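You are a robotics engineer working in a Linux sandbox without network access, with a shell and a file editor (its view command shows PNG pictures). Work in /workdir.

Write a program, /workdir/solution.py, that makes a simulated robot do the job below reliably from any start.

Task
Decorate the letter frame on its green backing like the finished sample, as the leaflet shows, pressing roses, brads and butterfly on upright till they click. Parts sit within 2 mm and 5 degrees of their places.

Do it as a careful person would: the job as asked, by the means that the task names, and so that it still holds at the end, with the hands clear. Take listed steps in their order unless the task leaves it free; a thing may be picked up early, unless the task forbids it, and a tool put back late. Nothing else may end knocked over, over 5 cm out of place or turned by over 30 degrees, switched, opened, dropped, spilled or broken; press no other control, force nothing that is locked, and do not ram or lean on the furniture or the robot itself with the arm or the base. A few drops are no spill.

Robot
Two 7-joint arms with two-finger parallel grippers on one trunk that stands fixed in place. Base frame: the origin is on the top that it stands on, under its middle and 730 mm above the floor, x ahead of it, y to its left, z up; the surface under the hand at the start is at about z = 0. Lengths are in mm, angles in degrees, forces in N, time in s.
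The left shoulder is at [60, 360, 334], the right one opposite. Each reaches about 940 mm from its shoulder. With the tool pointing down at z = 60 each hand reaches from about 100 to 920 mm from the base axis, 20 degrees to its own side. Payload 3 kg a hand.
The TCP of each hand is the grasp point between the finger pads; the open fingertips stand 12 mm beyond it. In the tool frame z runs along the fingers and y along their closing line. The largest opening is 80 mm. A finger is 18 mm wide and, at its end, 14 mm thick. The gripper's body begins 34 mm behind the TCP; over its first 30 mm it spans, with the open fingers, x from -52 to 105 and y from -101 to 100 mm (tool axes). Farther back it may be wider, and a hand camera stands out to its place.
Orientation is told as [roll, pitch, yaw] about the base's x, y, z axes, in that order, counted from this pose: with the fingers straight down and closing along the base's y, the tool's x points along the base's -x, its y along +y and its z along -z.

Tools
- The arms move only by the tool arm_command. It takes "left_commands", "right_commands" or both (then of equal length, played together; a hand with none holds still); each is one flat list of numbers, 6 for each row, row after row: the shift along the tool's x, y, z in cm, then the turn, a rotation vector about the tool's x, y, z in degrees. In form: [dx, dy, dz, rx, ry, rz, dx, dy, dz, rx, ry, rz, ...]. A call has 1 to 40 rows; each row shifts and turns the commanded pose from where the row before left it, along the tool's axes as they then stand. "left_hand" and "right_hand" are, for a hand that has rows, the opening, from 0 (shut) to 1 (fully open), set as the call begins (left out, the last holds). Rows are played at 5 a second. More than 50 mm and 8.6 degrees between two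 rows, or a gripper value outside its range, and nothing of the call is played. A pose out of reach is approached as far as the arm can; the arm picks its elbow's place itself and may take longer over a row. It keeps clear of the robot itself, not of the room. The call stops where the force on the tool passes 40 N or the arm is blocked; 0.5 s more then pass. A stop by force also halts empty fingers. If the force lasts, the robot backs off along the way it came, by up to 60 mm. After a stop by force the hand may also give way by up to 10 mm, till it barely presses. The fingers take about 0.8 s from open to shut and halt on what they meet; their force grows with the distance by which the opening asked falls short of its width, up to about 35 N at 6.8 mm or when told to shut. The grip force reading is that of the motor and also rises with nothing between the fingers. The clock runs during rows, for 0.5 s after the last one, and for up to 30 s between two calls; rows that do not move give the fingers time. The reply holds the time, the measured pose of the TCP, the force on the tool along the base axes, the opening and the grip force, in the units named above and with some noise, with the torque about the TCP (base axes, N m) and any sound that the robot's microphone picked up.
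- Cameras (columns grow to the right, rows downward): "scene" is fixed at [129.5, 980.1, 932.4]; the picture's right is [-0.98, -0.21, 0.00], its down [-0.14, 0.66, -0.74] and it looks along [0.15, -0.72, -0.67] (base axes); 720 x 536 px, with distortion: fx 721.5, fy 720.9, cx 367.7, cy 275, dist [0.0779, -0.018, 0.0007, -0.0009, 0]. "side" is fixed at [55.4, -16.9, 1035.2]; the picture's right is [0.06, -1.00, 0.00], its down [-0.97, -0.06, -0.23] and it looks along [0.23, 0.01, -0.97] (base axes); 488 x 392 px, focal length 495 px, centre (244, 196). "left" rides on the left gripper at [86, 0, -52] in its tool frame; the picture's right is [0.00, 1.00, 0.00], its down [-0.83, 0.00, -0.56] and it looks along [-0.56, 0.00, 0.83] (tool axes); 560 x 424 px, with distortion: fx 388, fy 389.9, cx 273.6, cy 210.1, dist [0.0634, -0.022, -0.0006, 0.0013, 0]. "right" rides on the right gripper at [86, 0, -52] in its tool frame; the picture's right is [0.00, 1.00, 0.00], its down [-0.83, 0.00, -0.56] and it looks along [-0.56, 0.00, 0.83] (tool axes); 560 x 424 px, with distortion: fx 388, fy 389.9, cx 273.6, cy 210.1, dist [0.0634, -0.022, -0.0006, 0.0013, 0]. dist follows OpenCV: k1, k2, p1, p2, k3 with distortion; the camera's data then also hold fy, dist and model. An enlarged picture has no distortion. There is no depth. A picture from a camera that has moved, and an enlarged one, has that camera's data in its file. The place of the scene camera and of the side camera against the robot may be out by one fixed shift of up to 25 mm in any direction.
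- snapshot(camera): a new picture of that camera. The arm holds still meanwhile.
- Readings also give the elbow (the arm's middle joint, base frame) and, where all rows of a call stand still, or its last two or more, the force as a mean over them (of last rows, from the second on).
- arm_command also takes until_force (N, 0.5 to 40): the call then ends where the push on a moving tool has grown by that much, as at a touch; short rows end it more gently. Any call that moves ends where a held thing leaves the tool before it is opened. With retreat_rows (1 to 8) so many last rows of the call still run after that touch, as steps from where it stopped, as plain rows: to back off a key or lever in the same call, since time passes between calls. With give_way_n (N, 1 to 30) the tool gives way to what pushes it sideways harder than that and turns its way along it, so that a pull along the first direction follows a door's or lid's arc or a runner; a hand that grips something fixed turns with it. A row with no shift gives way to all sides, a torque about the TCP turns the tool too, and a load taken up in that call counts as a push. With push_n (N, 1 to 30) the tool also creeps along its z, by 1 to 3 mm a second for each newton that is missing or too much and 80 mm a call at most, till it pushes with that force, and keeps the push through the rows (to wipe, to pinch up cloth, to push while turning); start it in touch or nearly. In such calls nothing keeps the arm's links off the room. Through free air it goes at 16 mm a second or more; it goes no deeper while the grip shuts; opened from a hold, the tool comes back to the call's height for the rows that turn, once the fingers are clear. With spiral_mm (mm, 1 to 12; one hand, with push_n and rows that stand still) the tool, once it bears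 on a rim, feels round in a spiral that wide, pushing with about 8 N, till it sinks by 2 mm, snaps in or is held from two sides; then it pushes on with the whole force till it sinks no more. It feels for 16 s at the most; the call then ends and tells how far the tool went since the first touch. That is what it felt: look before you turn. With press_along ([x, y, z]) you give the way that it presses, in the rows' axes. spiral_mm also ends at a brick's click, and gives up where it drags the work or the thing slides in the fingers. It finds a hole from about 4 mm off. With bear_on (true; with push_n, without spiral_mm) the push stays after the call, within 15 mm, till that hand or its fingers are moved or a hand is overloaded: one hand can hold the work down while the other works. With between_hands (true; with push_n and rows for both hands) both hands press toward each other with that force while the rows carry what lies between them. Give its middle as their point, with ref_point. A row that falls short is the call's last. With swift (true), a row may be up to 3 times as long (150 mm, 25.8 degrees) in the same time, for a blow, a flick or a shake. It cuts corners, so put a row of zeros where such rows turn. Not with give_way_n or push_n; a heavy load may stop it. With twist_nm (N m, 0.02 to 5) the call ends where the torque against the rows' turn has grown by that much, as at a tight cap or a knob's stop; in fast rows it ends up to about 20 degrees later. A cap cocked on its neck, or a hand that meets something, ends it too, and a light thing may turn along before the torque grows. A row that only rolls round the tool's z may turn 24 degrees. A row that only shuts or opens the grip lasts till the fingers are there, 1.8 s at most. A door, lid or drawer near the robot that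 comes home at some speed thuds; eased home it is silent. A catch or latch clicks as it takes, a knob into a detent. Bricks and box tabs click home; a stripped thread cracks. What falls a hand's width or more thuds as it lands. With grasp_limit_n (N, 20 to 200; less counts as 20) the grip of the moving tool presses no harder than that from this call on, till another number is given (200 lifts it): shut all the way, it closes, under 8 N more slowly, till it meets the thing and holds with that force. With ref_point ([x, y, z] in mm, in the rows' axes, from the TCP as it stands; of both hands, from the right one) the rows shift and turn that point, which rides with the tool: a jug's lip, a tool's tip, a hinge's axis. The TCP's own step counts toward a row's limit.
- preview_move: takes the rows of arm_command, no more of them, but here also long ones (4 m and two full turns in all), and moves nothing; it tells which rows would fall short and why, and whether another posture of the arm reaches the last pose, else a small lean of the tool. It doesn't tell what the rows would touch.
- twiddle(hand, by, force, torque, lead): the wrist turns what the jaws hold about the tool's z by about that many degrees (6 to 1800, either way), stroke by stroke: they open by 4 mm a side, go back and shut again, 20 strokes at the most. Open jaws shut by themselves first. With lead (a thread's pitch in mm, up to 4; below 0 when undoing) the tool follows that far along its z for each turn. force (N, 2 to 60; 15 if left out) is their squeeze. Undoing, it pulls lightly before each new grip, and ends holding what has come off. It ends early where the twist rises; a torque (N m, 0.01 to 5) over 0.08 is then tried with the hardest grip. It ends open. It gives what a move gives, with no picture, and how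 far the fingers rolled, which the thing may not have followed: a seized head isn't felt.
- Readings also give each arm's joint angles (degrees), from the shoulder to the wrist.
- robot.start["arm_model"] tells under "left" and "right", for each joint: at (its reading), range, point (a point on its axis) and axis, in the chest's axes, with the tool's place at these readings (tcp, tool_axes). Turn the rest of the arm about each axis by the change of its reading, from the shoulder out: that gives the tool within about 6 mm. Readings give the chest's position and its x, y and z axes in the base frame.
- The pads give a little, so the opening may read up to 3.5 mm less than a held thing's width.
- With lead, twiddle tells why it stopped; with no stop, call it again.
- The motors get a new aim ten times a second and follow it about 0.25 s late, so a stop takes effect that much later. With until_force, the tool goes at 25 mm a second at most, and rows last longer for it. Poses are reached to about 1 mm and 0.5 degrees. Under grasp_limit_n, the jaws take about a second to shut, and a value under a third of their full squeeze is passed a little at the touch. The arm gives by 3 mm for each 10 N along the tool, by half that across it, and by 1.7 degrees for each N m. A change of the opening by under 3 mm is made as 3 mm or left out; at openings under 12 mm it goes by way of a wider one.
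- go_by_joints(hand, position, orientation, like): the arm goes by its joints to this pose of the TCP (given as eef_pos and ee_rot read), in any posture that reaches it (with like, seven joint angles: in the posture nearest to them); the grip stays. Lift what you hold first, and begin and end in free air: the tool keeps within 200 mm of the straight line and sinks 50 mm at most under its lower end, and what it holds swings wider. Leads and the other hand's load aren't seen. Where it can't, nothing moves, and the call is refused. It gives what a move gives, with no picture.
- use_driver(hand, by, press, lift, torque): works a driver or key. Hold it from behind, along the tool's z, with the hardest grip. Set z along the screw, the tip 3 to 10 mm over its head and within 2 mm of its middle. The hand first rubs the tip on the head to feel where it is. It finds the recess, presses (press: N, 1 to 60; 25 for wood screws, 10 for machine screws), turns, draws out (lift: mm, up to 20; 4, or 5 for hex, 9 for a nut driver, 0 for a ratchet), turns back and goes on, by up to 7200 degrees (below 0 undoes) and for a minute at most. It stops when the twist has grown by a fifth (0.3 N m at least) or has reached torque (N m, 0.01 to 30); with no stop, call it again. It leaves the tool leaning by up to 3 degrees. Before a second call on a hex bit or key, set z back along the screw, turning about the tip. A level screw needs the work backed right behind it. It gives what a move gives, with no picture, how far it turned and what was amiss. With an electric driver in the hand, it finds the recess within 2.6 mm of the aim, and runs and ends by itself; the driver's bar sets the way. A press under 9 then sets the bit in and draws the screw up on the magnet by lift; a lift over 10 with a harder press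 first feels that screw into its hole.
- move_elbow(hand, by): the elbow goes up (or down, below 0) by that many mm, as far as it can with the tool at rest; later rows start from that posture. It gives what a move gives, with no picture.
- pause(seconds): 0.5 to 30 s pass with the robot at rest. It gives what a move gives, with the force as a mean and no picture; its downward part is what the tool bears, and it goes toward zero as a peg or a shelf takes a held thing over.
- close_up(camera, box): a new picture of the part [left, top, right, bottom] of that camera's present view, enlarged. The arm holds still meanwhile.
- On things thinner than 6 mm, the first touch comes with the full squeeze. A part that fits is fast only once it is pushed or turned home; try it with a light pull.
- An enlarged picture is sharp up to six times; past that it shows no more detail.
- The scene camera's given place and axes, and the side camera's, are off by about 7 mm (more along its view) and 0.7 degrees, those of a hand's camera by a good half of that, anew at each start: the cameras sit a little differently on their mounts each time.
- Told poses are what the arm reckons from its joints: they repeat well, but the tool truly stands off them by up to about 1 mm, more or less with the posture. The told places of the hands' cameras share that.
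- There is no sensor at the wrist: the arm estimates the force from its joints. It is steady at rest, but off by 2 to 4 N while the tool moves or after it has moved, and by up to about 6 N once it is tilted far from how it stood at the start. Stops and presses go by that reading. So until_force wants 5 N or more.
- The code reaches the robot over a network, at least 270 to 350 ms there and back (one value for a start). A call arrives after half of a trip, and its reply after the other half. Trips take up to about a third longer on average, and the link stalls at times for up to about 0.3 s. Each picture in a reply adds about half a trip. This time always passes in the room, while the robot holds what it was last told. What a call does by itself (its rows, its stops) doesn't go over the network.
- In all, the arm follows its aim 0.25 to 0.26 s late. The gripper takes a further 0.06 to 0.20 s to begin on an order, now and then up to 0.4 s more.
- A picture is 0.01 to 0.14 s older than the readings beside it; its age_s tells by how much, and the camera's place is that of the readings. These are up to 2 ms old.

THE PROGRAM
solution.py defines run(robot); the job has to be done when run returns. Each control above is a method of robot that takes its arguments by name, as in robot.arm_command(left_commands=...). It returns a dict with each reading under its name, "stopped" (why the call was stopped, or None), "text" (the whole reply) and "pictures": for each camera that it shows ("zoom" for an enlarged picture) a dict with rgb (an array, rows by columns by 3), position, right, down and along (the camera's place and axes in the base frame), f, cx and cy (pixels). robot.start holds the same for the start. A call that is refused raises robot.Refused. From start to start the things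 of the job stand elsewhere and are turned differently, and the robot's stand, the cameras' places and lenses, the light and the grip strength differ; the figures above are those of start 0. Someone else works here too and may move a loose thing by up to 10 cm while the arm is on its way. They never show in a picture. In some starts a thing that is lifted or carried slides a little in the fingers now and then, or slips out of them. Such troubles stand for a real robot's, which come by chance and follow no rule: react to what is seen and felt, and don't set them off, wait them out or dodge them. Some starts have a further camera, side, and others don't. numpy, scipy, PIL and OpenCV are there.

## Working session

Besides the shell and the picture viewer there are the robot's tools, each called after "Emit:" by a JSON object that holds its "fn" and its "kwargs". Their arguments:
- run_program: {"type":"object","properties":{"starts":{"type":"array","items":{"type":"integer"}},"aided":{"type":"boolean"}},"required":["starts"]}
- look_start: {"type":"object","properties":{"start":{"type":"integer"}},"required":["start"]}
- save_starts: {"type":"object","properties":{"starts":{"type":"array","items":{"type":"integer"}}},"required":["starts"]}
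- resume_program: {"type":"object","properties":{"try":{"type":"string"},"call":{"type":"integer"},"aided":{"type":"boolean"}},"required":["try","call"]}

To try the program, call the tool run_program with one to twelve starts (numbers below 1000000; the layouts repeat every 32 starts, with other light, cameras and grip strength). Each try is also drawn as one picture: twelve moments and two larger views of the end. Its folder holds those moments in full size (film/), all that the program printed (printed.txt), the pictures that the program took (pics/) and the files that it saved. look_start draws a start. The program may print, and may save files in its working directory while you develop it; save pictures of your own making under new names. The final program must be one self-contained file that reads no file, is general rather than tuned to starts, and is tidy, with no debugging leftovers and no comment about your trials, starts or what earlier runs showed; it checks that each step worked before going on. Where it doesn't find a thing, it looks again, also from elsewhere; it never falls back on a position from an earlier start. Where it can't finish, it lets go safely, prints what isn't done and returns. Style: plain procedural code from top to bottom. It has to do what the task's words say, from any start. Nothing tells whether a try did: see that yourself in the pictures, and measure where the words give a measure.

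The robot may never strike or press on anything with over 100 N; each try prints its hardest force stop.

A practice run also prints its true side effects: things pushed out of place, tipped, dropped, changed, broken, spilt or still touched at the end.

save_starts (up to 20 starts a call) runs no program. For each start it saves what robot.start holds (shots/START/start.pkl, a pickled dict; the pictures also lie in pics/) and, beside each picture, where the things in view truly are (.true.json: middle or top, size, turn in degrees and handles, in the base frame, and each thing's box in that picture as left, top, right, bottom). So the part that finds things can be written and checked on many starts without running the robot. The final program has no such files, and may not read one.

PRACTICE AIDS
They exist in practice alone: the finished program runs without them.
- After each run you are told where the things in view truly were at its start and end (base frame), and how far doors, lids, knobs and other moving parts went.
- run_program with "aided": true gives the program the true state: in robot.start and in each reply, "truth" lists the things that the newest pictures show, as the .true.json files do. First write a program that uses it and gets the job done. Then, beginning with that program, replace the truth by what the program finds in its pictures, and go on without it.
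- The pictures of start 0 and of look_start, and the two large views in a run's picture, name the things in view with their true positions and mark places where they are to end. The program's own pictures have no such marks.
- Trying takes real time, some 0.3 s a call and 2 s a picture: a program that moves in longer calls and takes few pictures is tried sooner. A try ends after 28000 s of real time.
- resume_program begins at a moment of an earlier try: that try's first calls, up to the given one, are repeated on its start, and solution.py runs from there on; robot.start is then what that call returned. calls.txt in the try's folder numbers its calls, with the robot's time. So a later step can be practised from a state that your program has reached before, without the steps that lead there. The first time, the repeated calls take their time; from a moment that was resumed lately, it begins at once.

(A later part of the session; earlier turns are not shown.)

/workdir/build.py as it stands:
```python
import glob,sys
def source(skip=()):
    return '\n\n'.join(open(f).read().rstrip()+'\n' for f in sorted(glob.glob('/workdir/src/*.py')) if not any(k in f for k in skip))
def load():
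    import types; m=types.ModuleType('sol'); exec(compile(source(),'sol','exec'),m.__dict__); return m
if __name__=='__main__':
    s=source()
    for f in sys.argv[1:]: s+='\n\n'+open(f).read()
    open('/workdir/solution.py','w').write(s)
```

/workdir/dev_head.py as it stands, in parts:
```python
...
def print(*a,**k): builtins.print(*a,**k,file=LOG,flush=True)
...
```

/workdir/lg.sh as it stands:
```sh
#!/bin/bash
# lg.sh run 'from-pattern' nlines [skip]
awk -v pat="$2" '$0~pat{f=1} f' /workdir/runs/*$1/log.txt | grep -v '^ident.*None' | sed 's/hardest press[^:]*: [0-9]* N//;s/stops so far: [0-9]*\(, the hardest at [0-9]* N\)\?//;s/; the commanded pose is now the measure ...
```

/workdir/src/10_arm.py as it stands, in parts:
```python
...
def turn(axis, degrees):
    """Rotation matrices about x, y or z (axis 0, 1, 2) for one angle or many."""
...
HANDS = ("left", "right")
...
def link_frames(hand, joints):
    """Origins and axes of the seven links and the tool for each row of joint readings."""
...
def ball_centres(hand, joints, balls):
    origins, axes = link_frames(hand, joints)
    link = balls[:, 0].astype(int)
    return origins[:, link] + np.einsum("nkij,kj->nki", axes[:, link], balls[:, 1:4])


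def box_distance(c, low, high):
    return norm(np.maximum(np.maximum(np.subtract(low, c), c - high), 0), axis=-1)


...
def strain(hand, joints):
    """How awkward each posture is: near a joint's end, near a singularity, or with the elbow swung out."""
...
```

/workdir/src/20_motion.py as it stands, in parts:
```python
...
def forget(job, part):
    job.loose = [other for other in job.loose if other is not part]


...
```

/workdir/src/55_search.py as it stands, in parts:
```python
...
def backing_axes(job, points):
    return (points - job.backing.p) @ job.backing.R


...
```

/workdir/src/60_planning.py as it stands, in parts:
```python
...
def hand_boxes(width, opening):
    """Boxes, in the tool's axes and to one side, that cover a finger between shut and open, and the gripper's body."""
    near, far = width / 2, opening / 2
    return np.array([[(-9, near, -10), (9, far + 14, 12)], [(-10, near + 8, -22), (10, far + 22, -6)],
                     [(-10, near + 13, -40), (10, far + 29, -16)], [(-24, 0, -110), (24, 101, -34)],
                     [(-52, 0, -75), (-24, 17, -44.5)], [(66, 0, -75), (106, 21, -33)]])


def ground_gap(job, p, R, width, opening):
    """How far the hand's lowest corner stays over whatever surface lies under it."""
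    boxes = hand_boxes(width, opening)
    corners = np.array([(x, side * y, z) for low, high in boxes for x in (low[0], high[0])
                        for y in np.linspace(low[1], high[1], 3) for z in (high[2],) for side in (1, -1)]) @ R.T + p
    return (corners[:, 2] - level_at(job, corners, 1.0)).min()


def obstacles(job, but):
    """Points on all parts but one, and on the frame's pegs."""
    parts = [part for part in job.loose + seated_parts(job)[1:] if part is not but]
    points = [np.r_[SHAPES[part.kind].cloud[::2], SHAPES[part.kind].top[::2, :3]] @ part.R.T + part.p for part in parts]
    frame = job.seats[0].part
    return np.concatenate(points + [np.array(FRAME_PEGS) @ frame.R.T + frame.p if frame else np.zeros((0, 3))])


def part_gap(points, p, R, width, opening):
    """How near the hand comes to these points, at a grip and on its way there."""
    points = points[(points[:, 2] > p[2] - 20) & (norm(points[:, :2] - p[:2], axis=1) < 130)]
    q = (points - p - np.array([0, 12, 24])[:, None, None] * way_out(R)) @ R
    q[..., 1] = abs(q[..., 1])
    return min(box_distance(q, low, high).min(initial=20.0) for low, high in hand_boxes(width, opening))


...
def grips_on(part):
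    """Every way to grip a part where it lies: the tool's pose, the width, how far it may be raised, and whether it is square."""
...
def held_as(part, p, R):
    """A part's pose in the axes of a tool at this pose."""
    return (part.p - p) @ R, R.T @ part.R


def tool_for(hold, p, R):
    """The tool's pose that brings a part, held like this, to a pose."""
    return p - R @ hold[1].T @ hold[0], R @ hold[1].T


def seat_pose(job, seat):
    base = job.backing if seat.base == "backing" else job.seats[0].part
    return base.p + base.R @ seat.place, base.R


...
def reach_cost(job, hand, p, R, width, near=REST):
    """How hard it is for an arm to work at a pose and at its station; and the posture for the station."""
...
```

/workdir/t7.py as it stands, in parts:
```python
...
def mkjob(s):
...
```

```bash
cd /workdir && W=200 ./lg.sh 017_start74 'SEAT pink' 60; ls runs/017_start74 runs/017_start74/film | head -40
```

```text
SEAT pink rose [60,40,16] t 1056.5 real 2409 cpu 83 call 623 OK [5.08,-5.33,-6.11] yaw 14.0 tilt 25.0 [3.5,15,14] s0.15 seems to sit turned
plan cream rose left [160.4,-196.7,23.9] yaw 0 lean 25 w 36.4 cost 22.5 STAGE
 [624] t1059.5 go_ l [326.7,-115.6,140.2] [-6.7,-2.9,-109.2] F[2.4,0,-1.1] o36.6/0.0 [31,20,28,126,-4,40,-48] 
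 [625] t1061.9 go_ l [268.2,-158.8,139.5] [-13.3,8.5,-55.2] F[2.3,-0.9,-0.6] o36.6/0.1 [35,24,31,121,4,45,7] 
 [626] t1064.2 go_ l [202.2,-196.2,144.1] [0.1,24.7,0.5] F[3,-0.5,0.1] o36.6/0.1 [38,28,33,116,11,50,63] 
 [627] t1065.2 arm l [202.3,-196.1,144.1] [0,24.7,0.4] F[3.1,-0.4,0] o36.6/0.0 
ident 217 1 [161,-197,0] cream rose [168.2,-197.3,4.5] yaw -28.2 tilt 38.4 m104 s0.76 o0.02
plan cream rose left [160.1,-197.2,24] yaw -1 lean 25 w 36.4 cost 18.6 STAGE
 [629] t1067.8 arm l [170,-197.5,67.5] [0.1,24.9,-0.5] F[1.2,-0.9,-0.3] o45.5/0.1 {'left_hand': 0.57} 
measure [217, 218] cream rose [168.1,-197.7,3.3] yaw -28.0 tilt 37.7 s0.69 moved [-0.03,-0.44,-1.2] [-0.3,0.7,-0.2]
plan cream rose left [160.3,-197.5,22.9] yaw -1 lean 25 w 36.4 cost 18.5 STAGE
 [631] t1071.5 arm l [160.2,-197.5,22.1] [0.1,24.9,-1] F[3.4,-0.3,-1.3] o45.5/0.0 {'until_force': 8, 'left_hand': 0.57} 
 [632] t1074.8 arm l [160.3,-197.4,22] [0.1,24.9,-1] F[3.4,-0.2,-1.3] o18.9/20.4 {'grasp_limit_n': 25, 'left_hand': 0.0} 
hold 219 cream rose shift [-1.86,-0.97,-1.18] turn [8.1,-19.8,-1.3] s0.49 at [-18,-1.3,8.5] axis [0.991,0.024,-0.13]
 [634] t1077.7 arm l [195.6,-198.4,138.3] [0.1,24.9,-1] F[2,-0.5,0.2] o18.9/19.6 
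 [635] t1078.7 arm l [195.6,-198.4,138.1] [0.1,24.9,-1] F[2.2,-0.5,0] o18.9/20.1 
hold 220 cream rose shift [-0.19,0.53,-0.49] turn [6.1,0.8,-9.8] s0.52 at [-18.1,1,8.3] axis [0.98,-0.13,-0.15]
 [637] t1081.4 go_ l [327.7,-198.5,134.6] [0.1,52.2,0.2] F[0.7,-0.5,1.5] o18.9/20.2 [27,52,34,84,16,81,50] 
 [638] t1082.5 arm l [327.8,-198.7,134.7] [0.1,52.1,0.3] F[1,-0.3,1.7] o18.9/20.3 
 [639] t1084.1 arm l [262.2,-198.5,74.6] [0.1,52,0.3] F[1.8,-0.5,1.2] o18.9/20.3 
 [640] t1087.3 arm l [261.9,-199.2,29.6] [0.1,52,0.3] F[1.9,-1.1,1] o18.9/20.0 {'until_force': 8.0} 
 [641] t1089.0 arm l [261.9,-199.2,29.5] [0.1,52,0.3] F[1.9,-1.3,1] o25.2/1.9 {'left_hand': 0.31} 
 [642] t1090.8 arm l [284,-199.5,74.1] [0.1,52,0.3] F[1.9,-1.7,-0.5] o25.2/1.5 
 [643] t1092.5 arm l [327.8,-198.6,133.5] [0.1,52,0.3] F[1.3,-1.1,1] o25.2/1.4 
plan cream rose left [256.8,-200.8,30.2] yaw 15 lean 0 w 36.4 cost 24.7 STAGE
 [644] t1094.5 go_ l [271.3,-196.8,160.3] [-0.1,0.1,15.2] F[3.2,-0.1,-1] o25.2/1.1 [48,23,22,117,-12,42,93] 
 [645] t1095.6 arm l [271.3,-196.9,160] [0,0.1,15.2] F[3.3,-0.2,-1] o25.2/2.0 
Setback: the cream rose is not where it was seen
 [647] t1099.5 arm l [271.3,-196.9,160] [0,0.1,15.2] F[3.5,-0.1,-0.9] o33.3/0.0 {'left_hand': 0.42} heard: thud 
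 [648] t1101.8 go_ l [515.5,64.6,402.1] [5.2,-3.7,9.5] F[1.1,0.3,-1.9] o33.3/0.1 [24,-3,10,111,-6,73,46] 
 [649] t1104.7 go_ l [428.2,360.1,610.8] [0.1,0.1,0.1] F[2,1.1,-0.3] o33.3/0.0 [0,-28,-0,105,-0,103,0] 
 [650] t1106.6 go_ r [297.5,-169.2,338.5] [0,34.1,41.9] F[-0.8,2.5,1.8] o50.3/0.0 [16,-22,21,137,3,97,-9] 
 [651] t1107.7 arm r [298.4,-169.5,338.1] [0,34.1,41.9] F[-0.4,1.2,1.3] o50.3/0.1 
ident 223 11 [337,-152,6] cream rose [334.2,-147.7,28.9] yaw -85.2 tilt 172.2 m44 s0.52 o0.05
plan cream rose left [327,-145,21.3] yaw -21 lean -22 w 36.4 cost 59.3 STAGE
 [654] t1112.7 go_ r [428.3,-360.2,611.4] [-0.2,0,-0.1] F[-0.9,0.1,0.5] o50.3/0.0 [-2,-28,1,105,0,103,-0] 
 [655] t1115.5 go_ l [553,123.6,402.9] [13.5,-16.2,-1.7] F[3.2,-0.2,-0.6] o33.3/0.1 [28,-7,3,118,-22,62,41] 
 [656] t1117.5 go_ l [316.3,-140.2,155.1] [0.3,-22,-21] F[1.2,0.5,-1] o33.3/0.0 [59,14,3,132,-44,22,81] 
 [657] t1118.5 arm l [317.2,-140.6,154.9] [0,-22.1,-20.8] F[1.4,0.9,-1.3] o33.3/0.0 
ident 224 1 [333,-147,6] cream rose [333.9,-146.9,28.3] yaw -89.1 tilt 176.0 m33 s0.51 o0.08
ident 224 11 [333,-147,6] cream rose [333.9,-146.9,28.3] yaw -89.1 tilt 176.0 m33 s0.51 o0.08
plan cream rose left [329,-144.7,21.6] yaw -25 lean -11 w 36.4 cost 58.4 STAGE
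 [659] t1122.7 arm l [324.9,-142.4,67] [-0.1,-11,-24.6] F[1.4,1.3,-0.7] o45.1/0.0 {'left_hand': 0.57} 
measure [224, 225] cream rose [336.8,-148.4,25.2] yaw -87.5 tilt 175.6 s0.54 moved [2.85,-1.48,-3.01] [0.9,0,1.6]
plan cream rose left [332.1,-145.3,20.3] yaw -34 lean -11 w 36.4 cost 59.3 STAGE
 [661] t1126.6 arm l [331.7,-144.6,20.2] [-0.1,-11.1,-33.6] F[1.9,0,-2.4] o45.1/0.0 {'until_force': 8, 'left_hand': 0.57} 
 [662] t1129.9 arm l [331.7,-144.7,20.5] [-0.1,-11.1,-33.6] F[1.9,-0.2,-2.4] o18.1/21.5 {'grasp_limit_n': 25, 'left_hand': 0.0} 
hold 226 cream rose shift [-0.13,0.71,4.49] turn [-0.7,-19,-9.8] s0.38 at [-3.4,0.8,0.5] axis [-0.062,-0.005,0.998]
 [664] t1133.1 arm l [336,-146.7,148.2] [-0.1,-11.1,-33.6] F[2.2,-0.9,-1.8] o18.1/20.8 
 [665] t1134.2 arm l [336,-146.8,148] [-0.1,-11.1,-33.6] F[2.1,-0.9,-1.7] o18.1/20.9 
hold 227 cream rose shift [-2.77,-0.21,-1.38] turn [0.4,-11.2,-5.9] s0.40 at [-3.9,0.5,-0.5] axis [-0.254,0.005,0.967]
 [667] t1137.6 go_ l [442.9,-108.9,118] [-17.3,29.8,35.7] F[2.1,0.9,-1.8] o18.1/20.5 [-7,42,53,124,2,19,73] 
 [668] t1139.8 go_ l [385.9,-123.9,137.8] [-0.2,52,59.8] F[1.2,0.9,-0.4] o18.1/21.1 [-18,52,66,129,17,19,78] 
 [669] t1140.8 arm l [386,-123.8,137.9] [-0.3,52,59.8] F[1.1,0.7,-0.5] o18.1/20.9 
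 [670] t1142.5 arm l [353.7,-181.4,77.5] [-0.3,52,59.8] F[1.4,0.6,0.5] o18.1/20.4 
 [671] t1145.9 arm l [353.3,-182.1,32.9] [-0.3,52,59.8] F[-1.2,-1.1,-0.4] o18.1/21.4 {'until_force': 8.0} 
 [672] t1147.5 arm l [353.3,-182,33] [-0.3,52,59.8] F[-1.1,-1.2,-0.4] o24.1/0.0 {'left_hand': 0.3} 
 [673] t1149.4 arm l [364.2,-162.8,77.7] [-0.3,52,59.8] F[0.9,0.2,-0.7] o24.1/0.0 
 [674] t1151.0 arm l [384.6,-126.4,133.5] [-0.3,52,59.8] F[1.4,-0.8,-0.7] o24.1/0.0 
plan cream rose left [347.7,-190.8,26] yaw -120 lean 54 w 36.4 cost 54.8 STAGE
runs/017_start74:
calls.txt
film
film.png
log.txt
pics
printed.txt
solution.py
tiles
views.pkl

runs/017_start74/film:
00_0s.png
01_52s.png
02_93s.png
03_151s.png
04_238s.png
05_381s.png
06_524s.png
07_719s.png
08_887s.png
09_1095s.png
10_1280s.png
11_1521s.png
```

```bash
cd /workdir && grep -h -A3 'REFUSED' runs/01[789]_start*/log.txt | cut -c1-330 | head -50; grep -h 'blocked\|leant' runs/017_start*/log.txt | cut -c1-300 | head -20
```

```text
REFUSED go_by_joints it found no way there; nothing moved {'hand': 'left', 'position': [228.95418117089196, -313.68748919450775, 153.2358985998307], 'orientation': [0.07897156814460482, -1.8417736006813896, 154.26314456982465], 'like': [50.02633711363583, 42.36247162014928, 31.73553014681071, 89.87929588250405, -23.5457411379545
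  [518] t899.1 go_ l [497.0,-87.4,343.6] [0.1,9.4,-128.6] F[-2.4,2.8,0.8] o35.8/0.1 [27,15,24,98,-16,70,-73]  head pan, tilt: [-1.4, 64.0] 
REFUSED go_by_joints it found no way there; nothing moved {'hand': 'left', 'position': [228.95418117089196, -313.68748919450775, 153.2358985998307], 'orientation': [0.07897156814460482, -1.8417736006813896, 154.26314456982465], 'like': [50.02633711363583, 42.36247162014928, 31.73553014681071, 89.87929588250405, -23.5457411379545
Setback: the arm refused a move: it found no way there; nothing moved
  [520] t901.1 arm l [496.7,-87.2,343.9] [0.2,9.4,-128.5] F[-2.1,3.4,0.4] o43.7/0.1  {'left_hand': 0.55} head pan, tilt: [-1.4, 64.0] 
plan teal rose left [240.5,-319.5,23.3] yaw -26 lean 2 w 23.6 cost 5.5 direct
--
REFUSED go_by_joints it found no way there; nothing moved {'hand': 'left', 'position': [255.96415696044357, -326.7079176213773, 152.2717142665195], 'orientation': [-0.0789715681446096, 1.8417736006813896, -25.736855430175368], 'like': [56.19892125315077, 43.62383658950738, 22.74586962865332, 84.0158899759462, -16.82805582115412,
  [523] t906.5 go_ l [352.6,-280.2,185.8] [-0.5,-0.5,-39.3] F[-3.2,-0.8,0.7] o43.7/0.1 [49,37,20,89,-14,56,34]  head pan, tilt: [-1.4, 64.0] 
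REFUSED go_by_joints it found no way there; nothing moved {'hand': 'left', 'position': [255.96415696044357, -326.7079176213773, 152.2717142665195], 'orientation': [-0.0789715681446096, 1.8417736006813896, -25.736855430175368], 'like': [56.19892125315077, 43.62383658950738, 22.74586962865332, 84.0158899759462, -16.82805582115412,
Setback: the arm refused a move: it found no way there; nothing moved
  [525] t908.6 arm l [352.5,-281.2,185.8] [-0.5,-0.5,-39.5] F[-2.9,-1.0,0.2] o51.7/0.0  {'left_hand': 0.65} head pan, tilt: [-1.4, 64.0] 
plan teal rose left [240.5,-319.5,23.3] yaw -146 lean -1 w 23.6 cost 6.7 direct
--
REFUSED go_by_joints it found no way there; nothing moved {'hand': 'left', 'position': [231.0204643195021, -330.1835056998098, 152.97691223799015], 'orientation': [-1.5557056170428687, -0.9891333789822206, -145.72215632470787], 'like': [51.403791670642775, 45.430650850414516, 31.72533921542048, 84.6460450776585, -24.392944534048
  [528] t912.7 go_ l [337.8,-295.8,156.3] [-4.7,-3.1,-99.9] F[-0.4,1.0,-0.2] o51.7/0.0 [43,44,29,86,-17,55,-25]  head pan, tilt: [-1.4, 64.0] 
REFUSED go_by_joints it found no way there; nothing moved {'hand': 'left', 'position': [231.0204643195021, -330.1835056998098, 152.97691223799015], 'orientation': [-1.5557056170428687, -0.9891333789822206, -145.72215632470787], 'like': [51.403791670642775, 45.430650850414516, 31.72533921542048, 84.6460450776585, -24.392944534048
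Setback: the arm refused a move: it found no way there; nothing moved
  [530] t915.0 arm l [337.8,-295.7,156.0] [-4.7,-3.0,-99.8] F[-0.8,1.1,0.0] o59.7/0.1  {'left_hand': 0.75} head pan, tilt: [-1.4, 64.0] 
plan teal rose left [240.5,-319.5,23.3] yaw -161 lean -1 w 23.6 cost 7.1 direct
REFUSED go_by_joints it found no way there; nothing moved {'hand': 'left', 'position': [228.73167112902027, -326.5643712360161, 153.08633125653841], 'orientation': [-1.2467424161322267, -1.3580459516494374, -160.72080939781821], 'like': [56.40764575900888, 42.639457674442546, 24.72137018651153, 86.33135393033052, -18.13051710101
  [532] t917.3 go_ l [348.1,-284.2,159.0] [-3.6,-2.0,-118.6] F[-1.9,-0.4,-0.8] o59.7/0.1 [46,42,25,86,-15,57,-45]  head pan, tilt: [-1.4, 64.0] 
REFUSED go_by_joints it found no way there; nothing moved {'hand': 'left', 'position': [228.73167112902027, -326.5643712360161, 153.08633125653841], 'orientation': [-1.2467424161322267, -1.3580459516494374, -160.72080939781821], 'like': [56.40764575900888, 42.639457674442546, 24.72137018651153, 86.33135393033052, -18.13051710101
Setback: the arm refused a move: it found no way there; nothing moved
  [534] t919.4 arm l [348.2,-284.2,158.8] [-3.6,-2.0,-118.4] F[-1.9,-0.4,-0.8] o67.7/0.1  {'left_hand': 0.85} head pan, tilt: [-1.4, 64.0] 
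plan teal rose right [240.5,-319.5,23.3] yaw 169 lean -2 w 23.6 cost 8.1 direct
--
REFUSED go_by_joints it found no way there; nothing moved {'hand': 'left', 'position': [313.59729923050196, -249.463057434578, 129.7956872306971], 'orientation': [0.0, 54.0, -120.16984795851388], 'like': [64.14860464050143, 70.40177844443572, 33.50087196870136, 46.27011574880954, -61.39673543239532, 117.13111213025866, -33.0]}
  [677] t1155.2 go_ l [312.3,-268.4,133.0] [-6.7,11.3,-76.2] F[2.2,-1.0,-0.2] o24.1/0.0 [34,54,46,82,-32,72,8]  stops so far: 1, the hardest at 68 N 
REFUSED go_by_joints it found no way there; nothing moved {'hand': 'left', 'position': [313.59729923050196, -249.463057434578, 129.7956872306971], 'orientation': [0.0, 54.0, -120.16984795851388], 'like': [64.14860464050143, 70.40177844443572, 33.50087196870136, 46.27011574880954, -61.39673543239532, 117.13111213025866, -33.0]}
Setback: the arm refused a move: it found no way there; nothing moved
  [679] t1157.2 arm l [312.0,-268.5,133.3] [-6.7,11.3,-76.1] F[2.2,-0.8,0.6] o31.8/0.1  {'left_hand': 0.4} stops so far: 1, the hardest at 68 N 
plan cream rose left [347.2,-191.7,25.1] yaw 60 lean -22 w 36.4 cost 55.9 STAGE
--
REFUSED go_by_joints it found no way there; nothing moved {'hand': 'left', 'position': [308.3321329693074, 286.42882573246686, 638.4042417042558], 'orientation': [2.5444437451708134e-14, -72.27134334940828, -61.288107181536546], 'like': [29.979511150788117, -81.07555225086232, -19.697418647075914, 151.98222480311586, 30.46410061
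REFUSED go_by_joints it found no way there; nothing moved {'hand': 'left', 'position': [362.48441719163657, 124.33738404622261, 737.8359973729238], 'orientation': [-1.3899223202145046, -73.16275344354133, -42.83926556650725], 'like': [35.225561307932715, -54.657381835294096, 1.4951665478940401, 136.8469452487613, 19.076449359660
the arm refused a move: it found no way there; nothing moved
left (520, 300, 850) 1.0274293487887103
  [7] t11.3 go_ l [481.4,170.3,427.9] [-28.8,-42.3,-36.8] F[-0.7,-1.2,1.5] o79.9/0.1 [26,-29,-12,144,51,50,-63]  
REFUSED go_by_joints it found no way there; nothing moved {'hand': 'left', 'position': [458.2137813272072, 404.6046927888646, 515.4306263074375], 'orientation': [180.0, -62.359476342418695, 120.56881432064807], 'like': [3.068615721319526, -28.874414029708152, -37.87367769794471, 153.2344532488549, 97.68413559257796, 97.045999967
  [9] t13.2 go_ l [479.4,192.3,441.4] [-43.5,-52.9,-32.3] F[0.1,-1.7,-0.4] o79.9/0.1 [19,-28,-15,143,64,64,-80]  
REFUSED go_by_joints it found no way there; nothing moved {'hand': 'left', 'position': [458.2137813272072, 404.6046927888646, 515.4306263074375], 'orientation': [180.0, -62.359476342418695, 120.56881432064807], 'like': [3.068615721319526, -28.874414029708152, -37.87367769794471, 153.2344532488549, 97.68413559257796, 97.045999967
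the arm refused a move: it found no way there; nothing moved
left (520, 700, 850) 0.6550613884569899
  [11] t16.8 go_ l [441.4,357.6,500.2] [-4.4,-28.7,-2.1] F[-0.3,-1.7,1.4] o79.9/0.0 [-2,-49,0,146,8,55,-8]  
--
REFUSED go_by_joints it found no way there; nothing moved {'hand': 'right', 'position': [281.10301776037085, -316.4964349094039, 635.6865427210261], 'orientation': [0.0, -59.59843327323857, 73.69116241160914], 'like': [9.686814692626166, -67.6329002746118, -19.50269971275142, 138.4911569967026, 38.52591826967896, 88.166542849946
  [21] t32.9 go_ r [342.2,-355.8,647.7] [11.6,-26.5,32.2] F[2.9,0.9,-1.1] o79.9/0.0 [4,-50,-10,119,17,95,-35]  
  [22] t35.4 go_ r [280.7,-316.1,635.8] [-0.3,-59.6,74.1] F[2.8,0.3,-4.0] o79.9/0.0 [-46,-57,-1,134,62,123,-94]  
  [23] t36.4 arm r [280.7,-316.3,635.7] [-0.1,-59.6,73.9] F[2.8,0.4,-4.0] o79.9/0.2   
  [98] t160.3 go_ l [473.1,318.1,599.8] [1.4,0.9,-17.5] F[-2.4,-0.4,-0.3] o79.9/0.1 [5,-21,1,100,-1,101,-12]  the left wrist leant on something, up to 123 N hardest press of base, trunk or arm so far: 111 N stops so far: 1 stopped (left hand): the arm was blocked (hand on something outside); the com
  [99] t161.9 go_ l [473.5,316.6,599.8] [1.4,0.8,-17.5] F[-3.6,0.5,0.0] o79.9/0.0 [5,-21,1,100,-1,101,-11]  the left wrist leant on something, up to 35 N hardest press of base, trunk or arm so far: 111 N stops so far: 2 stopped (left hand): the arm was blocked (hand on something outside); the comman
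  [114] t186.1 go_ l [482.8,301.5,592.2] [1.4,0.5,-19.8] F[-2.7,0.9,1.3] o79.9/0.1 [6,-20,2,101,-1,99,-12]  the left wrist leant on something, up to 40 N hardest press of base, trunk or arm so far: 111 N stops so far: 3, the hardest at 55 N stopped (left hand): the force on the tool passed its limit
  [115] t188.2 go_ l [482.9,301.0,592.2] [1.3,0.4,-19.7] F[-2.0,0.3,1.2] o79.9/0.2 [6,-20,2,101,-1,99,-12]  the left wrist leant on something, up to 39 N hardest press of base, trunk or arm so far: 111 N stops so far: 4, the hardest at 55 N stopped (left hand): the arm was blocked (hand on something
  [116] t189.8 go_ l [482.8,300.5,592.2] [1.2,0.4,-19.7] F[-2.5,-0.3,0.5] o79.9/0.1 [6,-20,2,101,-1,99,-12]  the left wrist leant on something, up to 38 N hardest press of base, trunk or arm so far: 111 N stops so far: 5, the hardest at 55 N stopped (left hand): the arm was blocked (hand on somethin
  [117] t191.4 go_ l [482.9,300.2,592.2] [1.2,0.4,-19.5] F[-2.9,0.5,0.6] o79.9/0.0 [6,-20,2,101,-1,99,-12]  the left wrist leant on something, up to 39 N hardest press of base, trunk or arm so far: 111 N stops so far: 6, the hardest at 55 N stopped (left hand): the arm was blocked (hand on something
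  [118] t193.4 go_ l [428.0,360.2,612.1] [-0.2,0.1,0.0] F[-1.2,0.3,-0.7] o79.9/0.0 [1,-28,-1,105,-0,103,0]  the left wrist leant on something, up to 6 N hardest press of base, trunk or arm so far: 111 N stops so far: 6, the hardest at 55 N 
  [139] t234.3 arm r [303.3,-369.3,26.6] [-0.2,0.1,174.0] F[1.0,0.2,0.0] o27.8/22.4   hardest press of base, trunk or arm so far: 111 N stops so far: 7, the hardest at 55 N stopped in row 2 (right hand): the arm was blocked (arm near the robot's body); the commanded pose is now the measured one STOP
  [140] t236.1 arm r [302.9,-368.5,30.2] [-0.1,0.1,174.0] F[2.3,0.0,0.2] o27.8/22.5   hardest press of base, trunk or arm so far: 111 N stops so far: 8, the hardest at 55 N stopped in row 2 (right hand): the arm was blocked (arm near the robot's body); the commanded pose is now the measured one STOP
  [612] t1045.3 go_ l [532.2,238.4,569.1] [4.2,-0.4,-7.6] F[-0.9,0.7,1.3] o32.2/0.0 [15,-10,1,95,-4,95,8]  the left wrist leant on something, up to 83 N hardest press of base, trunk or arm so far: 33 N stops so far: 1, the hardest at 151 N stopped (left hand): the force on the tool passed its limit 
  [613] t1046.6 go_ l [514.6,262.8,569.9] [3.9,1.3,-6.5] F[0.2,1.8,1.5] o32.2/0.2 [14,-13,0,98,-4,97,7]  the left wrist leant on something, up to 59 N hardest press of base, trunk or arm so far: 44 N stops so far: 2, the hardest at 151 N stopped (left hand): the arm was blocked; the commanded pose i
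  [614] t1049.4 go_ l [533.0,-56.3,468.4] [-9.2,8.6,11.8] F[-1.4,0.5,2.1] o32.2/0.0 [30,12,9,84,11,82,50]  the left wrist leant on something, up to 13 N hardest press of base, trunk or arm so far: 44 N stops so far: 2, the hardest at 151 N 
  [653] t1103.7 go_ l [496.5,272.3,578.8] [-3.2,-0.3,3.5] F[1.0,2.4,2.5] o32.2/0.2 [8,-18,1,102,3,95,13]  the left wrist leant on something, up to 59 N hardest press of base, trunk or arm so far: 48 N stops so far: 3, the hardest at 151 N stopped (left hand): the arm was blocked; the commanded pose 
  [654] t1105.2 go_ l [427.9,360.4,611.1] [-0.1,-0.3,-0.1] F[0.2,0.5,2.7] o32.2/0.1 [0,-28,-0,105,0,103,-0]  the left wrist leant on something, up to 9 N hardest press of base, trunk or arm so far: 48 N stops so far: 3, the hardest at 151 N 
```

```bash
cd /workdir && cat > /tmp/r.py <<'E'
import sys; sys.path.insert(0,'/workdir')
import build,numpy as np
m=build.load()
np.set_printoptions(suppress=True,precision=0,linewidth=200)
for J in ([0,-28,0,105,0,103,0],[0,-40,0,120,0,100,0],[0,-42,0,115,0,107,0],[0,-45,0,118,0,107,0],[0,-50,0,125,0,105,0],[0,-38,0,118,0,100,0]):
    J=np.array(J,float); o,a=m.link_frames('left',J); b=np.r_[m.ARM_BALLS,m.TOOL_BALLS]; c=m.ball_centres('left',J,b)[0]
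    sh=np.hypot(np.maximum(500-c[:,0],0),np.maximum(835-c[:,2],0))-b[:,4]
    print(J,'elbow',o[0,3],'wrist',o[0,5],'j7',o[0,6],'tcp',o[0,7],'shelf',sh.min().round(),'minx',(c[:,0]-b[:,4]).min().round(),'top',(c[:,2]+b[:,4]).max().round(),'strain',m.strain('left',J[None]).round(2))
E
python3 /tmp/r.py; cat inst.py | head -30; python3 - <<'E'
import json,glob
for s in range(32):
    try: j=json.load(open(f'/workdir/shots/{s}/pics/000_scene.json')); a=[round(x) for x in j['position']]
    except Exception as e: a=str(e)
    try: j=json.load(open(f'/workdir/shots/{s}/pics/000_side.json')); b=[round(x) for x in j['position']]
    except Exception as e: b=None
    print(s,a,b,end=' | ')
E
```

```text
[  0. -28.   0. 105.   0. 103.   0.] elbow [-16. 360. 652.] wrist [340. 360. 819.] j7 [428. 360. 819.] tcp [428. 360. 612.] shelf 25.0 minx -97.0 top 901.0 strain [0.]
[  0. -40.   0. 120.   0. 100.   0.] elbow [-80. 360. 629.] wrist [284. 360. 777.] j7 [372. 360. 777.] tcp [372. 360. 570.] shelf 83.0 minx -140.0 top 859.0 strain [0.]
[  0. -42.   0. 115.   0. 107.   0.] elbow [-90. 360. 624.] wrist [253. 360. 815.] j7 [341. 360. 815.] tcp [341. 360. 608.] shelf 111.0 minx -150.0 top 897.0 strain [0.]
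[  0. -45.   0. 118.   0. 107.   0.] elbow [-105.  360.  616.] wrist [238. 360. 807.] j7 [326. 360. 807.] tcp [326. 360. 600.] shelf 127.0 minx -165.0 top 889.0 strain [0.]
[  0. -50.   0. 125.   0. 105.   0.] elbow [-129.  360.  600.] wrist [221. 360. 779.] j7 [309. 360. 779.] tcp [309. 360. 572.] shelf 146.0 minx -189.0 top 861.0 strain [0.]
[  0. -38.   0. 118.   0. 100.   0.] elbow [-70. 360. 634.] wrist [294. 360. 782.] j7 [382. 360. 782.] tcp [382. 360. 575.] shelf 72.0 minx -131.0 top 864.0 strain [0.]
from data import *
import mod1
KIND={'crackled frame':'frame','dotted letter':'letter','curled swirl':'curled swirl','long swirl':'long swirl','leaf collar':'collar','cream frame rose':'cream rose','pink frame rose':'pink rose','teal frame rose':'teal rose','bronze butterfly':'butterfly','brass letter brad':'brass brad','steel letter brad':'steel brad','pearl brad':'pearl'}
SH=make_shapes()
def origin(t):
    k=KIND[t['name']]; c=SH[k].cloud; off=(c.min(0)+c.max(0))/2; off[2]=t['size'][2]/2
    if 'rose' in k: off[:2]=0
    R=turn(2,t['yaw']); p=np.array(t['centre'],float)-R@off
    if t['tilt']==0: p[2]=t['foot_top_z'][0]
    return p,R
def instances(kind=None):
    for s in SETS:
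        D=raw(s)
        for i,t in enumerate(D['truth']):
            if kind in(None,KIND[t['name']]):
                vs=[mk(d,CALS[s]) for d in D['views'] if d.get('part')==i]
                if vs: yield s,t,vs
def show(v,shape,p,R,size=300,text=''):
    px,n,d=expected_edges(v,shape,p,R); c=(px.min(0)+px.max(0))/2; k=size/(np.ptp(px,axis=0).max()*1.15+6)
    im=cv2.warpAffine(v.rgb[...,::-1],np.array([[k,0,size/2-c[0]*k],[0,k,size/2-c[1]*k]]),(size,size),flags=cv2.INTER_CUBIC)
    im=np.uint8(np.clip(255*(im/max(np.percentile(im,98),1))**.85,0,255))
    for q,r in zip((px-c)*k+size/2,d): cv2.circle(im,tuple(np.round(q*8).astype(int).tolist()),6,(255,255,0) if r else (255,0,0),-1,cv2.LINE_AA,3)
    cv2.putText(im,text,(2,12),0,.4,(255,255,255)); return im
FLAT=[0,0,30,30,30,0]
if __name__=='__main__':
    import time
    ims=[]
    for k in SH:
        for s,t,vs in instances(k):
            if t['tilt']==0 and len(vs)>1:
0 [130, 980, 932] [55, -17, 1035] | 1 [86, -175, 1018] [287, 623, 428] | 2 [444, 629, 693] [-34, -40, 1050] | 3 [200, 795, 712] [11, 30, 1083] | 4 [469, 817, 647] [-34, 64, 999] | 5 [599, 680, 689] [-124, 64, 1051] | 6 [162, 666, 676] [16, -74, 1046] | 7 [273, 842, 766] [71, -27, 1055] | 8 [454, 609, 662] [-107, 157, 1360] | 9 [193, 757, 773] [17, 122, 1024] | 10 [52, 43, 1041] [506, 215, 1381] | 11 [318, 596, 735] [-25, -21, 1051] | 12 [-85, 315, 820] [-111, -304, 1358] | 13 [-96, 298, 878] [444, -59, 1055] | 14 [-178, 292, 741] [-38, 72, 1340] | 15 [471, 390, 813] [48, -69, 1026] | 16 [259, 747, 614] [89, 96, 1019] | 17 [169, 704, 687] [-36, -93, 1011] | 18 [248, 659, 714] [-92, 48, 988] | 19 [104, 796, 688] [-73, 64, 1000] | 20 [37, -100, 1051] [330, 502, 1382] | 21 [239, 807, 780] [-78, -40, 1059] | 22 [370, 471, 891] [-40, -10, 1025] | 23 [407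, 720, 723] [-60, 188, 1038] | 24 [51, 57, 1121] [226, 732, 849] | 25 [162, 751, 383] [-112, 114, 1334] | 26 [256, 1066, 969] [63, 35, 1037] | 27 [463, 619, 834] [-109, -71, 1350] | 28 [110, 762, 715] [-79, 70, 1030] | 29 [348, 615, 680] [98, -193, 1054] | 30 [221, 906, 713] [89, 74, 1096] | 31 [453, 598, 604] [67, 24, 992] | 
```

```bash
cd /workdir && for s in 70 74 96 101; do echo == $s; grep -h -B2 -A1 'heard: .*pop' runs/017_start$s/log.txt | sed 's/hardest press[^:]*: [0-9]* N//;s/stops so far: [0-9]*\(, the hardest at [0-9]* N\)\?//;s/stopped in row.*//' | cut -c1-170; done; grep -ho 'heard: [a-z, ;]*' runs/0*/log.txt | sort | uniq -c; tail -30 runs/017_start96/printed.txt; tail -5 runs/017_start96/calls.txt
```

```text
== 70
== 74
  [398] t661.2 arm r [428.9,-74.5,36.5] [0.5,-0.2,12.6] F[-0.1,-0.9,3.2] o12.6/21.8  {'until_force': 8.0} 
  [399] t665.0 arm r [430.1,-73.9,34.4] [0.2,-0.3,12.7] F[-6.5,-3.8,25.9] o12.9/21.5  {'push_n': 28.0} heard: snap 
  [400] t667.6 arm r [429.9,-74.2,35.4] [0.2,-0.2,12.7] F[1.0,-0.1,1.2] o18.5/0.1  {'right_hand': 0.23} heard: pop 
  [401] t669.6 arm r [429.8,-74.3,72.7] [0.2,-0.3,12.7] F[-1.5,-0.2,1.3] o18.5/0.1   
== 96
  [409] t687.6 arm r [274.5,15.0,37.7] [0.1,0.2,-135.0] F[0.9,0.8,0.7] o17.4/21.8  {'until_force': 8.0} 
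  [410] t691.4 arm r [275.2,15.8,33.5] [0.0,0.2,-135.0] F[-2.6,-4.2,26.9] o17.4/22.3  {'push_n': 28.0} heard: snap 
  [411] t694.2 arm r [275.2,15.7,34.7] [0.1,0.2,-135.0] F[0.6,0.7,1.3] o23.2/0.0  {'right_hand': 0.29} heard: pop 
  [412] t696.1 arm r [274.9,15.1,70.6] [0.1,0.2,-135.0] F[1.9,-0.5,-0.2] o23.2/0.0   
== 101
  [385] t659.1 arm r [439.3,-51.8,38.0] [-0.3,-0.4,36.4] F[-1.9,-1.3,-0.2] o12.7/25.5  {'until_force': 8.0} head pan, tilt: [-1.4, 64.0] 
  [386] t663.0 arm r [440.6,-51.0,34.1] [0.0,-0.4,36.4] F[-5.6,-5.7,26.9] o12.8/25.7  {'push_n': 28.0} head pan, tilt: [-1.4, 64.0] heard: snap 
  [387] t665.4 arm r [440.7,-50.9,35.4] [0.0,-0.4,36.4] F[-0.9,-1.9,0.6] o18.7/0.0  {'right_hand': 0.24} head pan, tilt: [-1.4, 64.0] heard: pop 
  [388] t667.4 arm r [440.8,-51.6,71.1] [0.0,-0.4,35.9] F[-0.2,-1.9,-0.1] o18.7/0.1   head pan, tilt: [-1.4, 64.0] 
--
  [432] t743.2 arm l [274.8,-10.8,37.2] [0.5,0.9,-105.9] F[-1.8,0.7,-0.8] o16.9/25.9  {'until_force': 8.0} head pan, tilt: [-1.4, 64.0] 
  [433] t747.1 arm l [274.8,-11.4,34.1] [0.2,0.3,-105.8] F[-7.2,6.8,26.9] o16.7/24.5  {'push_n': 28.0} head pan, tilt: [-1.4, 64.0] heard: snap 
  [434] t749.7 arm l [274.9,-11.4,34.2] [0.0,0.0,-105.8] F[-1.4,-0.3,-0.3] o22.7/0.2  {'left_hand': 0.29} head pan, tilt: [-1.4, 64.0] heard: pop 
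  [435] t751.6 arm l [275.3,-10.5,71.1] [0.0,0.0,-105.3] F[-0.4,0.5,0.3] o22.7/0.0   head pan, tilt: [-1.4, 64.0] 
      4 heard: pop 
     21 heard: snap 
      1 heard: snap stopped in row 
      5 heard: snap stops so far
      1 heard: thud hardest press of base, trunk or arm so far
      1 heard: thud stops so far
958 1524.1 s close_up
959 1524.7 s close_up
960 1525.2 s close_up
961 1525.8 s close_up
962 1529.1 s go_by_joints
```

```bash
cd /workdir && cat > /tmp/b.py <<'E'
import sys; sys.path.insert(0,'/workdir')
from t7 import *
job=mkjob(10)
for seat in job.seats[:4]:
    p,R=seat_pose(job,seat); seat.part=SimpleNamespace(kind=seat.kind,p=p,R=R)
    c=[p for p in job.loose if p.kind==seat.kind]
    if c: forget(job,c[0])
seat=job.seats[4]; part=[p for p in job.loose if p.kind=='butterfly'][0]
part.p=np.array([365.4,281.4,6]); part.R=turn(2,-29.4)
pts=obstacles(job,part); goal=seat_pose(job,seat)
for g in grips_on(part):
    if g.square:
        hold=held_as(part,g.p,g.R); p,R=tool_for(hold,*goal)
        print(g.cost,ground_gap(job,g.p,g.R,g.width,g.width+9),part_gap(pts,g.p,g.R,g.width,g.width+9),part_gap(pts,p,R,g.width,g.width+5),[(reach_cost(job,h,p,R,g.width)[0],reach_cost(job,h,g.p,g.R,g.width)[0]) for h in HANDS])
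        q=(pts-p)@R; q[:,1]=abs(q[:,1])
        for lo,hi in hand_boxes(g.width,g.width+5):
            d=box_distance(q,lo,hi); i=d.argmin(); print('  ',d[i].round(1),backing_axes(job,pts[i]).round(1))
E
cd /workdir && python3 /tmp/b.py
```

```text
0.0 6.300000000000001 20.0 0.7999999999999972 [(np.float64(0.3927106034226296), np.float64(3.0368893652703255)), (np.float64(1.746199379291592), np.float64(0.6681771283483953))]
   0.8 [-8.3 51.6 13.5]
   18.8 [-8.3 51.6 13.5]
   28.8 [-8.3 51.6 13.5]
   46.8 [10.8 51.6 13.5]
   55.4 [60. 40. 21.]
   41.3 [-72.6  94.9  18. ]
0.0 6.300000000000001 20.0 0.7999999999999972 [(np.float64(1.6983700888676314), np.float64(4.640408983110348)), (np.float64(0.41664452382784656), np.float64(0.589887182349814))]
   0.8 [-8.3 51.6 13.5]
   18.8 [-8.3 51.6 13.5]
   28.8 [-8.3 51.6 13.5]
   46.8 [10.8 51.6 13.5]
   52.8 [-50.9  84.1  18. ]
   43.1 [60. 40. 21.]
```

```bash
cd /workdir && W=200 ./lg.sh 017_start74 'SEAT collar' 52 | grep -v '^plan\|go_' ; grep -h 'Setback' runs/017_start*/log.txt | sort | uniq -c | sort -rn
```

```text
SEAT collar [60,40,8] t 569.1 real 1019 cpu 67 call 338 OK [0.63,0.37,0.71] yaw -2.6 tilt 1.9 [0.8,1.6,2.6] s0.83 
 [341] t576.2 arm r [249.6,145.9,150.3] [0.7,0.5,113.7] F[-0.7,1.8,1.7] o54.8/0.0 
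ident 122 1 [252,130,6] collar [251.8,128.8,6.6] yaw 23.7 tilt 1.1 m164 s0.93 o0.03
 [343] t578.5 arm r [254.3,128.5,65.9] [0,-0.9,113.7] F[0.1,2.4,3.2] o57.7/0.0 {'right_hand': 0.72} 
measure [122, 123] collar [251.5,129.2,5.3] yaw 23.7 tilt 1.5 s0.87 moved [-0.31,0.43,-1.49] [0.4,0.3,-0]
settle collar [251.7,128.8,5.6] yaw 23.7 tilt 0.0
 [345] t582.5 arm r [254.5,130.1,19.1] [0,-0.2,113.7] F[-0.1,-0.9,1.9] o57.7/0.1 {'until_force': 8, 'right_hand': 0.72} 
 [346] t584.4 arm r [254.5,130.1,19.2] [0,-0.2,113.7] F[0,-0.8,2] o44.8/3.7 {'right_hand': 0.54} 
hold 124 collar shift [-0.12,0,-0.04] turn [-0.1,-0.2,0.8] s0.64 at [0.1,2.5,13.5] axis [-0.001,-0.002,-1]
 [348] t587.4 arm r [248.3,143.4,144.9] [0,-0.2,113.7] F[-0.9,2.1,2.6] o44.8/3.1 
 [350] t590.2 arm r [330.5,65.4,166.9] [-0.2,-0.2,74.3] F[0.6,-0.1,1.7] o44.8/3.2 
base [125] frame [351.53,-5.93,14.4] -89.4 moved [-0.32,1.54,-0.61] s0.64
 [352] t592.4 arm r [327.4,52.6,81.2] [-0.2,-0.6,73.3] F[1,-0.2,0.7] o44.8/3.1 
base [125, 126] frame [351.29,-5.76,14.88] -89.87 moved [-0.24,0.18,0.48] s0.62
hold 127 collar shift [-0.02,-0.03,0.01] turn [0.1,-0,0.2] s0.63 at [0,2.5,13.5] axis [0,0,-1]
goal [327.7,53.3,36.6]
 [355] t597.6 arm r [327.7,53.5,37.7] [-0.5,-0.2,73] F[0.7,1.9,1.7] o47.4/15.7 {'until_force': 8.0} stopped in row 15 (right hand): the force on the tool changed by as much as was asked; the commanded
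 [356] t599.2 arm r [327.8,53.5,37.9] [0,-0.2,72.9] F[-1.6,1,1.6] o54.4/0.1 {'right_hand': 0.68} 
 [357] t601.3 arm r [328.4,52.2,87.4] [0.5,-0.4,73] F[0.8,0.7,1.2] o54.4/0.1 
 [359] t603.2 arm r [332.5,66.2,145.4] [0.5,-0.3,72.9] F[-2.5,0.2,1.5] o54.4/0.0 
measure [128, 129] collar [324.4,53.8,27.4] yaw -19.4 tilt 1.8 s0.84 moved [-0.83,-0.47,3.29] [0.7,2.5,-1.4]
Setback: the collar does not sit on its pegs
 [361] t605.6 arm r [332.5,66.3,145.2] [0.5,-0.3,72.9] F[-2.5,0.2,1.5] o62.2/0.1 {'right_hand': 0.78} 
 [363] t607.9 arm r [337.1,65.2,170.9] [2.3,-0.1,70.6] F[-1.6,1.2,1.5] o62.2/0.1 
ident 130 1 [325,54,22] collar [325,55.8,23.4] yaw 52.5 tilt 4.3 m120 s0.76 o0.03
 [365] t610.2 arm r [328.8,52.3,86] [2.3,-0.4,70.7] F[1.2,-0.2,1] o57.4/0.1 {'right_hand': 0.72} 
measure [130, 131] collar [324.5,54.1,27] yaw -19.3 tilt 2.1 s0.84 moved [-0.12,0.09,-0.32] [-0.3,0.2,0]
 [367] t614.2 arm r [327.6,52.9,41.4] [2.3,0.1,70.6] F[-0.9,-0.1,0.8] o57.4/0.1 {'until_force': 8, 'right_hand': 0.72} 
 [368] t616.1 arm r [327.6,52.8,41.4] [2.3,0.1,70.6] F[-1.2,-0.3,1] o44.4/4.0 {'right_hand': 0.54} 
hold 132 collar shift [-0.26,-0.04,-0.05] turn [0,0.6,1.2] s0.54 at [-0.4,2.5,14.4] axis [-0.008,0,-1]
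 [370] t618.9 arm r [335.8,66.1,145.2] [2.3,0.1,70.6] F[-0.6,-0.6,1.3] o44.4/3.5 
 [372] t621.1 arm r [331.1,66.4,167.6] [-0.3,-0.6,73.3] F[-0.4,1.2,-1.3] o44.4/3.6 
base [133] frame [350.41,-4.55,14.65] -90.1 moved [-0.88,1.2,-0.23] s0.60
 [374] t623.3 arm r [327.1,54.2,82.6] [-0.3,-0.6,73.3] F[-0.6,0.9,1.5] o44.4/3.5 
base [133, 134] frame [350.43,-4.42,14.99] -90.35 moved [0.02,0.13,0.34] s0.61
hold 135 collar shift [-0.11,-0,-0.01] turn [0.2,0.2,0.9] s0.60 at [-0.5,2.5,14.3] axis [-0.012,0.004,-1]
goal [327.1,54.2,37.6]
 [377] t628.2 arm r [326.6,54.8,36.1] [0.2,-1.1,73.8] F[0.1,2.3,1.1] o44.4/3.5 {'until_force': 8.0} 
 [378] t629.9 arm r [326.5,54.8,36.2] [0.2,-1.1,73.8] F[0,2.5,1] o54.4/0.0 {'right_hand': 0.68} 
 [379] t631.9 arm r [326.2,55.1,86.1] [0.2,-1.1,73.7] F[-1.1,-0.7,0.2] o54.4/0.1 
 [381] t634.0 arm r [330.9,68.6,145.8] [0.2,-1.1,73.7] F[-0.1,-0.8,0.5] o54.4/0.0 
      7 Setback: there is no free way for the arm
      6 Setback: the arm was stopped on its way
      5 Setback: the arm refused a move: it found no way there; nothing moved
      5 Setback: the arm did not get to its place
      4 Setback: the cream rose is not where it was seen
      1 Setback: there is no settled way to grip the steel brad
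      1 Setback: the long swirl does not show as it should
      1 Setback: the letter does not sit on its pegs
      1 Setback: the fingers did not close on the cream rose as they should
      1 Setback: the fingers did not close on the collar as they should
      1 Setback: the curled swirl has slipped out of the fingers
      1 Setback: the curled swirl does not show as it should
      1 Setback: the collar does not sit on its pegs
      1 <run_path>.Setback: there is no free way for the arm
      1 <run_path>.Setback: the arm did not get to its place
      1     raise Setback("there is no free way for the arm")
      1     raise Setback("the arm did not get to its place")
```

```bash
cd /workdir && for s in 70 96 101; do echo == $s; grep -n 'Setback\|SEAT' runs/017_start$s/log.txt | cut -c1-110 | awk '/SEAT/{printf "%s|", $2" "$3; next} {print ""; print}' ; done
```

```text
== 70
frame [0.0,0.0,0.0]|
93:Setback: the arm was stopped on its way

96:Setback: the arm was stopped on its way

106:Setback: the curled swirl does not show as it should

115:Setback: the arm was stopped on its way

118:Setback: the arm was stopped on its way

121:Setback: the arm was stopped on its way

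124:Setback: the arm was stopped on its way

153:Setback: there is no free way for the arm

157:Setback: there is no free way for the arm

161:Setback: there is no free way for the arm

165:Setback: there is no free way for the arm

171:Setback: there is no free way for the arm

175:Setback: there is no free way for the arm

179:Setback: there is no free way for the arm

199:    raise Setback("there is no free way for the arm")

200:<run_path>.Setback: there is no free way for the arm
== 96
frame [0.0,0.0,0.0]|
104:Setback: the curled swirl has slipped out of the fingers
curled swirl|long swirl|letter [0.0,0.0,0.0]|butterfly [0.0,81.0,8.0]|collar [60.0,40.0,8.0]|collar [-60.0,-26.0,8.0]|pearl [70.0,78.0,8.0]|pearl [47.0,89.0,8.0]|brass brad|steel brad|steel brad|teal rose|teal rose|teal rose|pink rose|
705:Setback: the fingers did not close on the cream rose as they should

713:Setback: the cream rose is not where it was seen

848:Setback: the cream rose is not where it was seen
cream rose|== 101
frame [0.0,0.0,0.0]|curled swirl|
124:Setback: the long swirl does not show as it should
long swirl|letter [0.0,0.0,0.0]|butterfly [0.0,81.0,8.0]|collar [60.0,40.0,8.0]|collar [-60.0,-26.0,8.0]|pearl [70.0,78.0,8.0]|pearl [47.0,89.0,8.0]|brass brad|steel brad|
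534:Setback: there is no settled way to grip the steel brad
steel brad|
602:Setback: the arm refused a move: it found no way there; nothing moved

609:Setback: the arm refused a move: it found no way there; nothing moved

616:Setback: the arm refused a move: it found no way there; nothing moved

622:Setback: the arm refused a move: it found no way there; nothing moved

633:Setback: the arm did not get to its place

642:Setback: the arm did not get to its place

655:Setback: the arm did not get to its place

668:Setback: the arm did not get to its place

681:Setback: the arm did not get to its place

692:    raise Setback("the arm did not get to its place")

693:<run_path>.Setback: the arm did not get to its place
```

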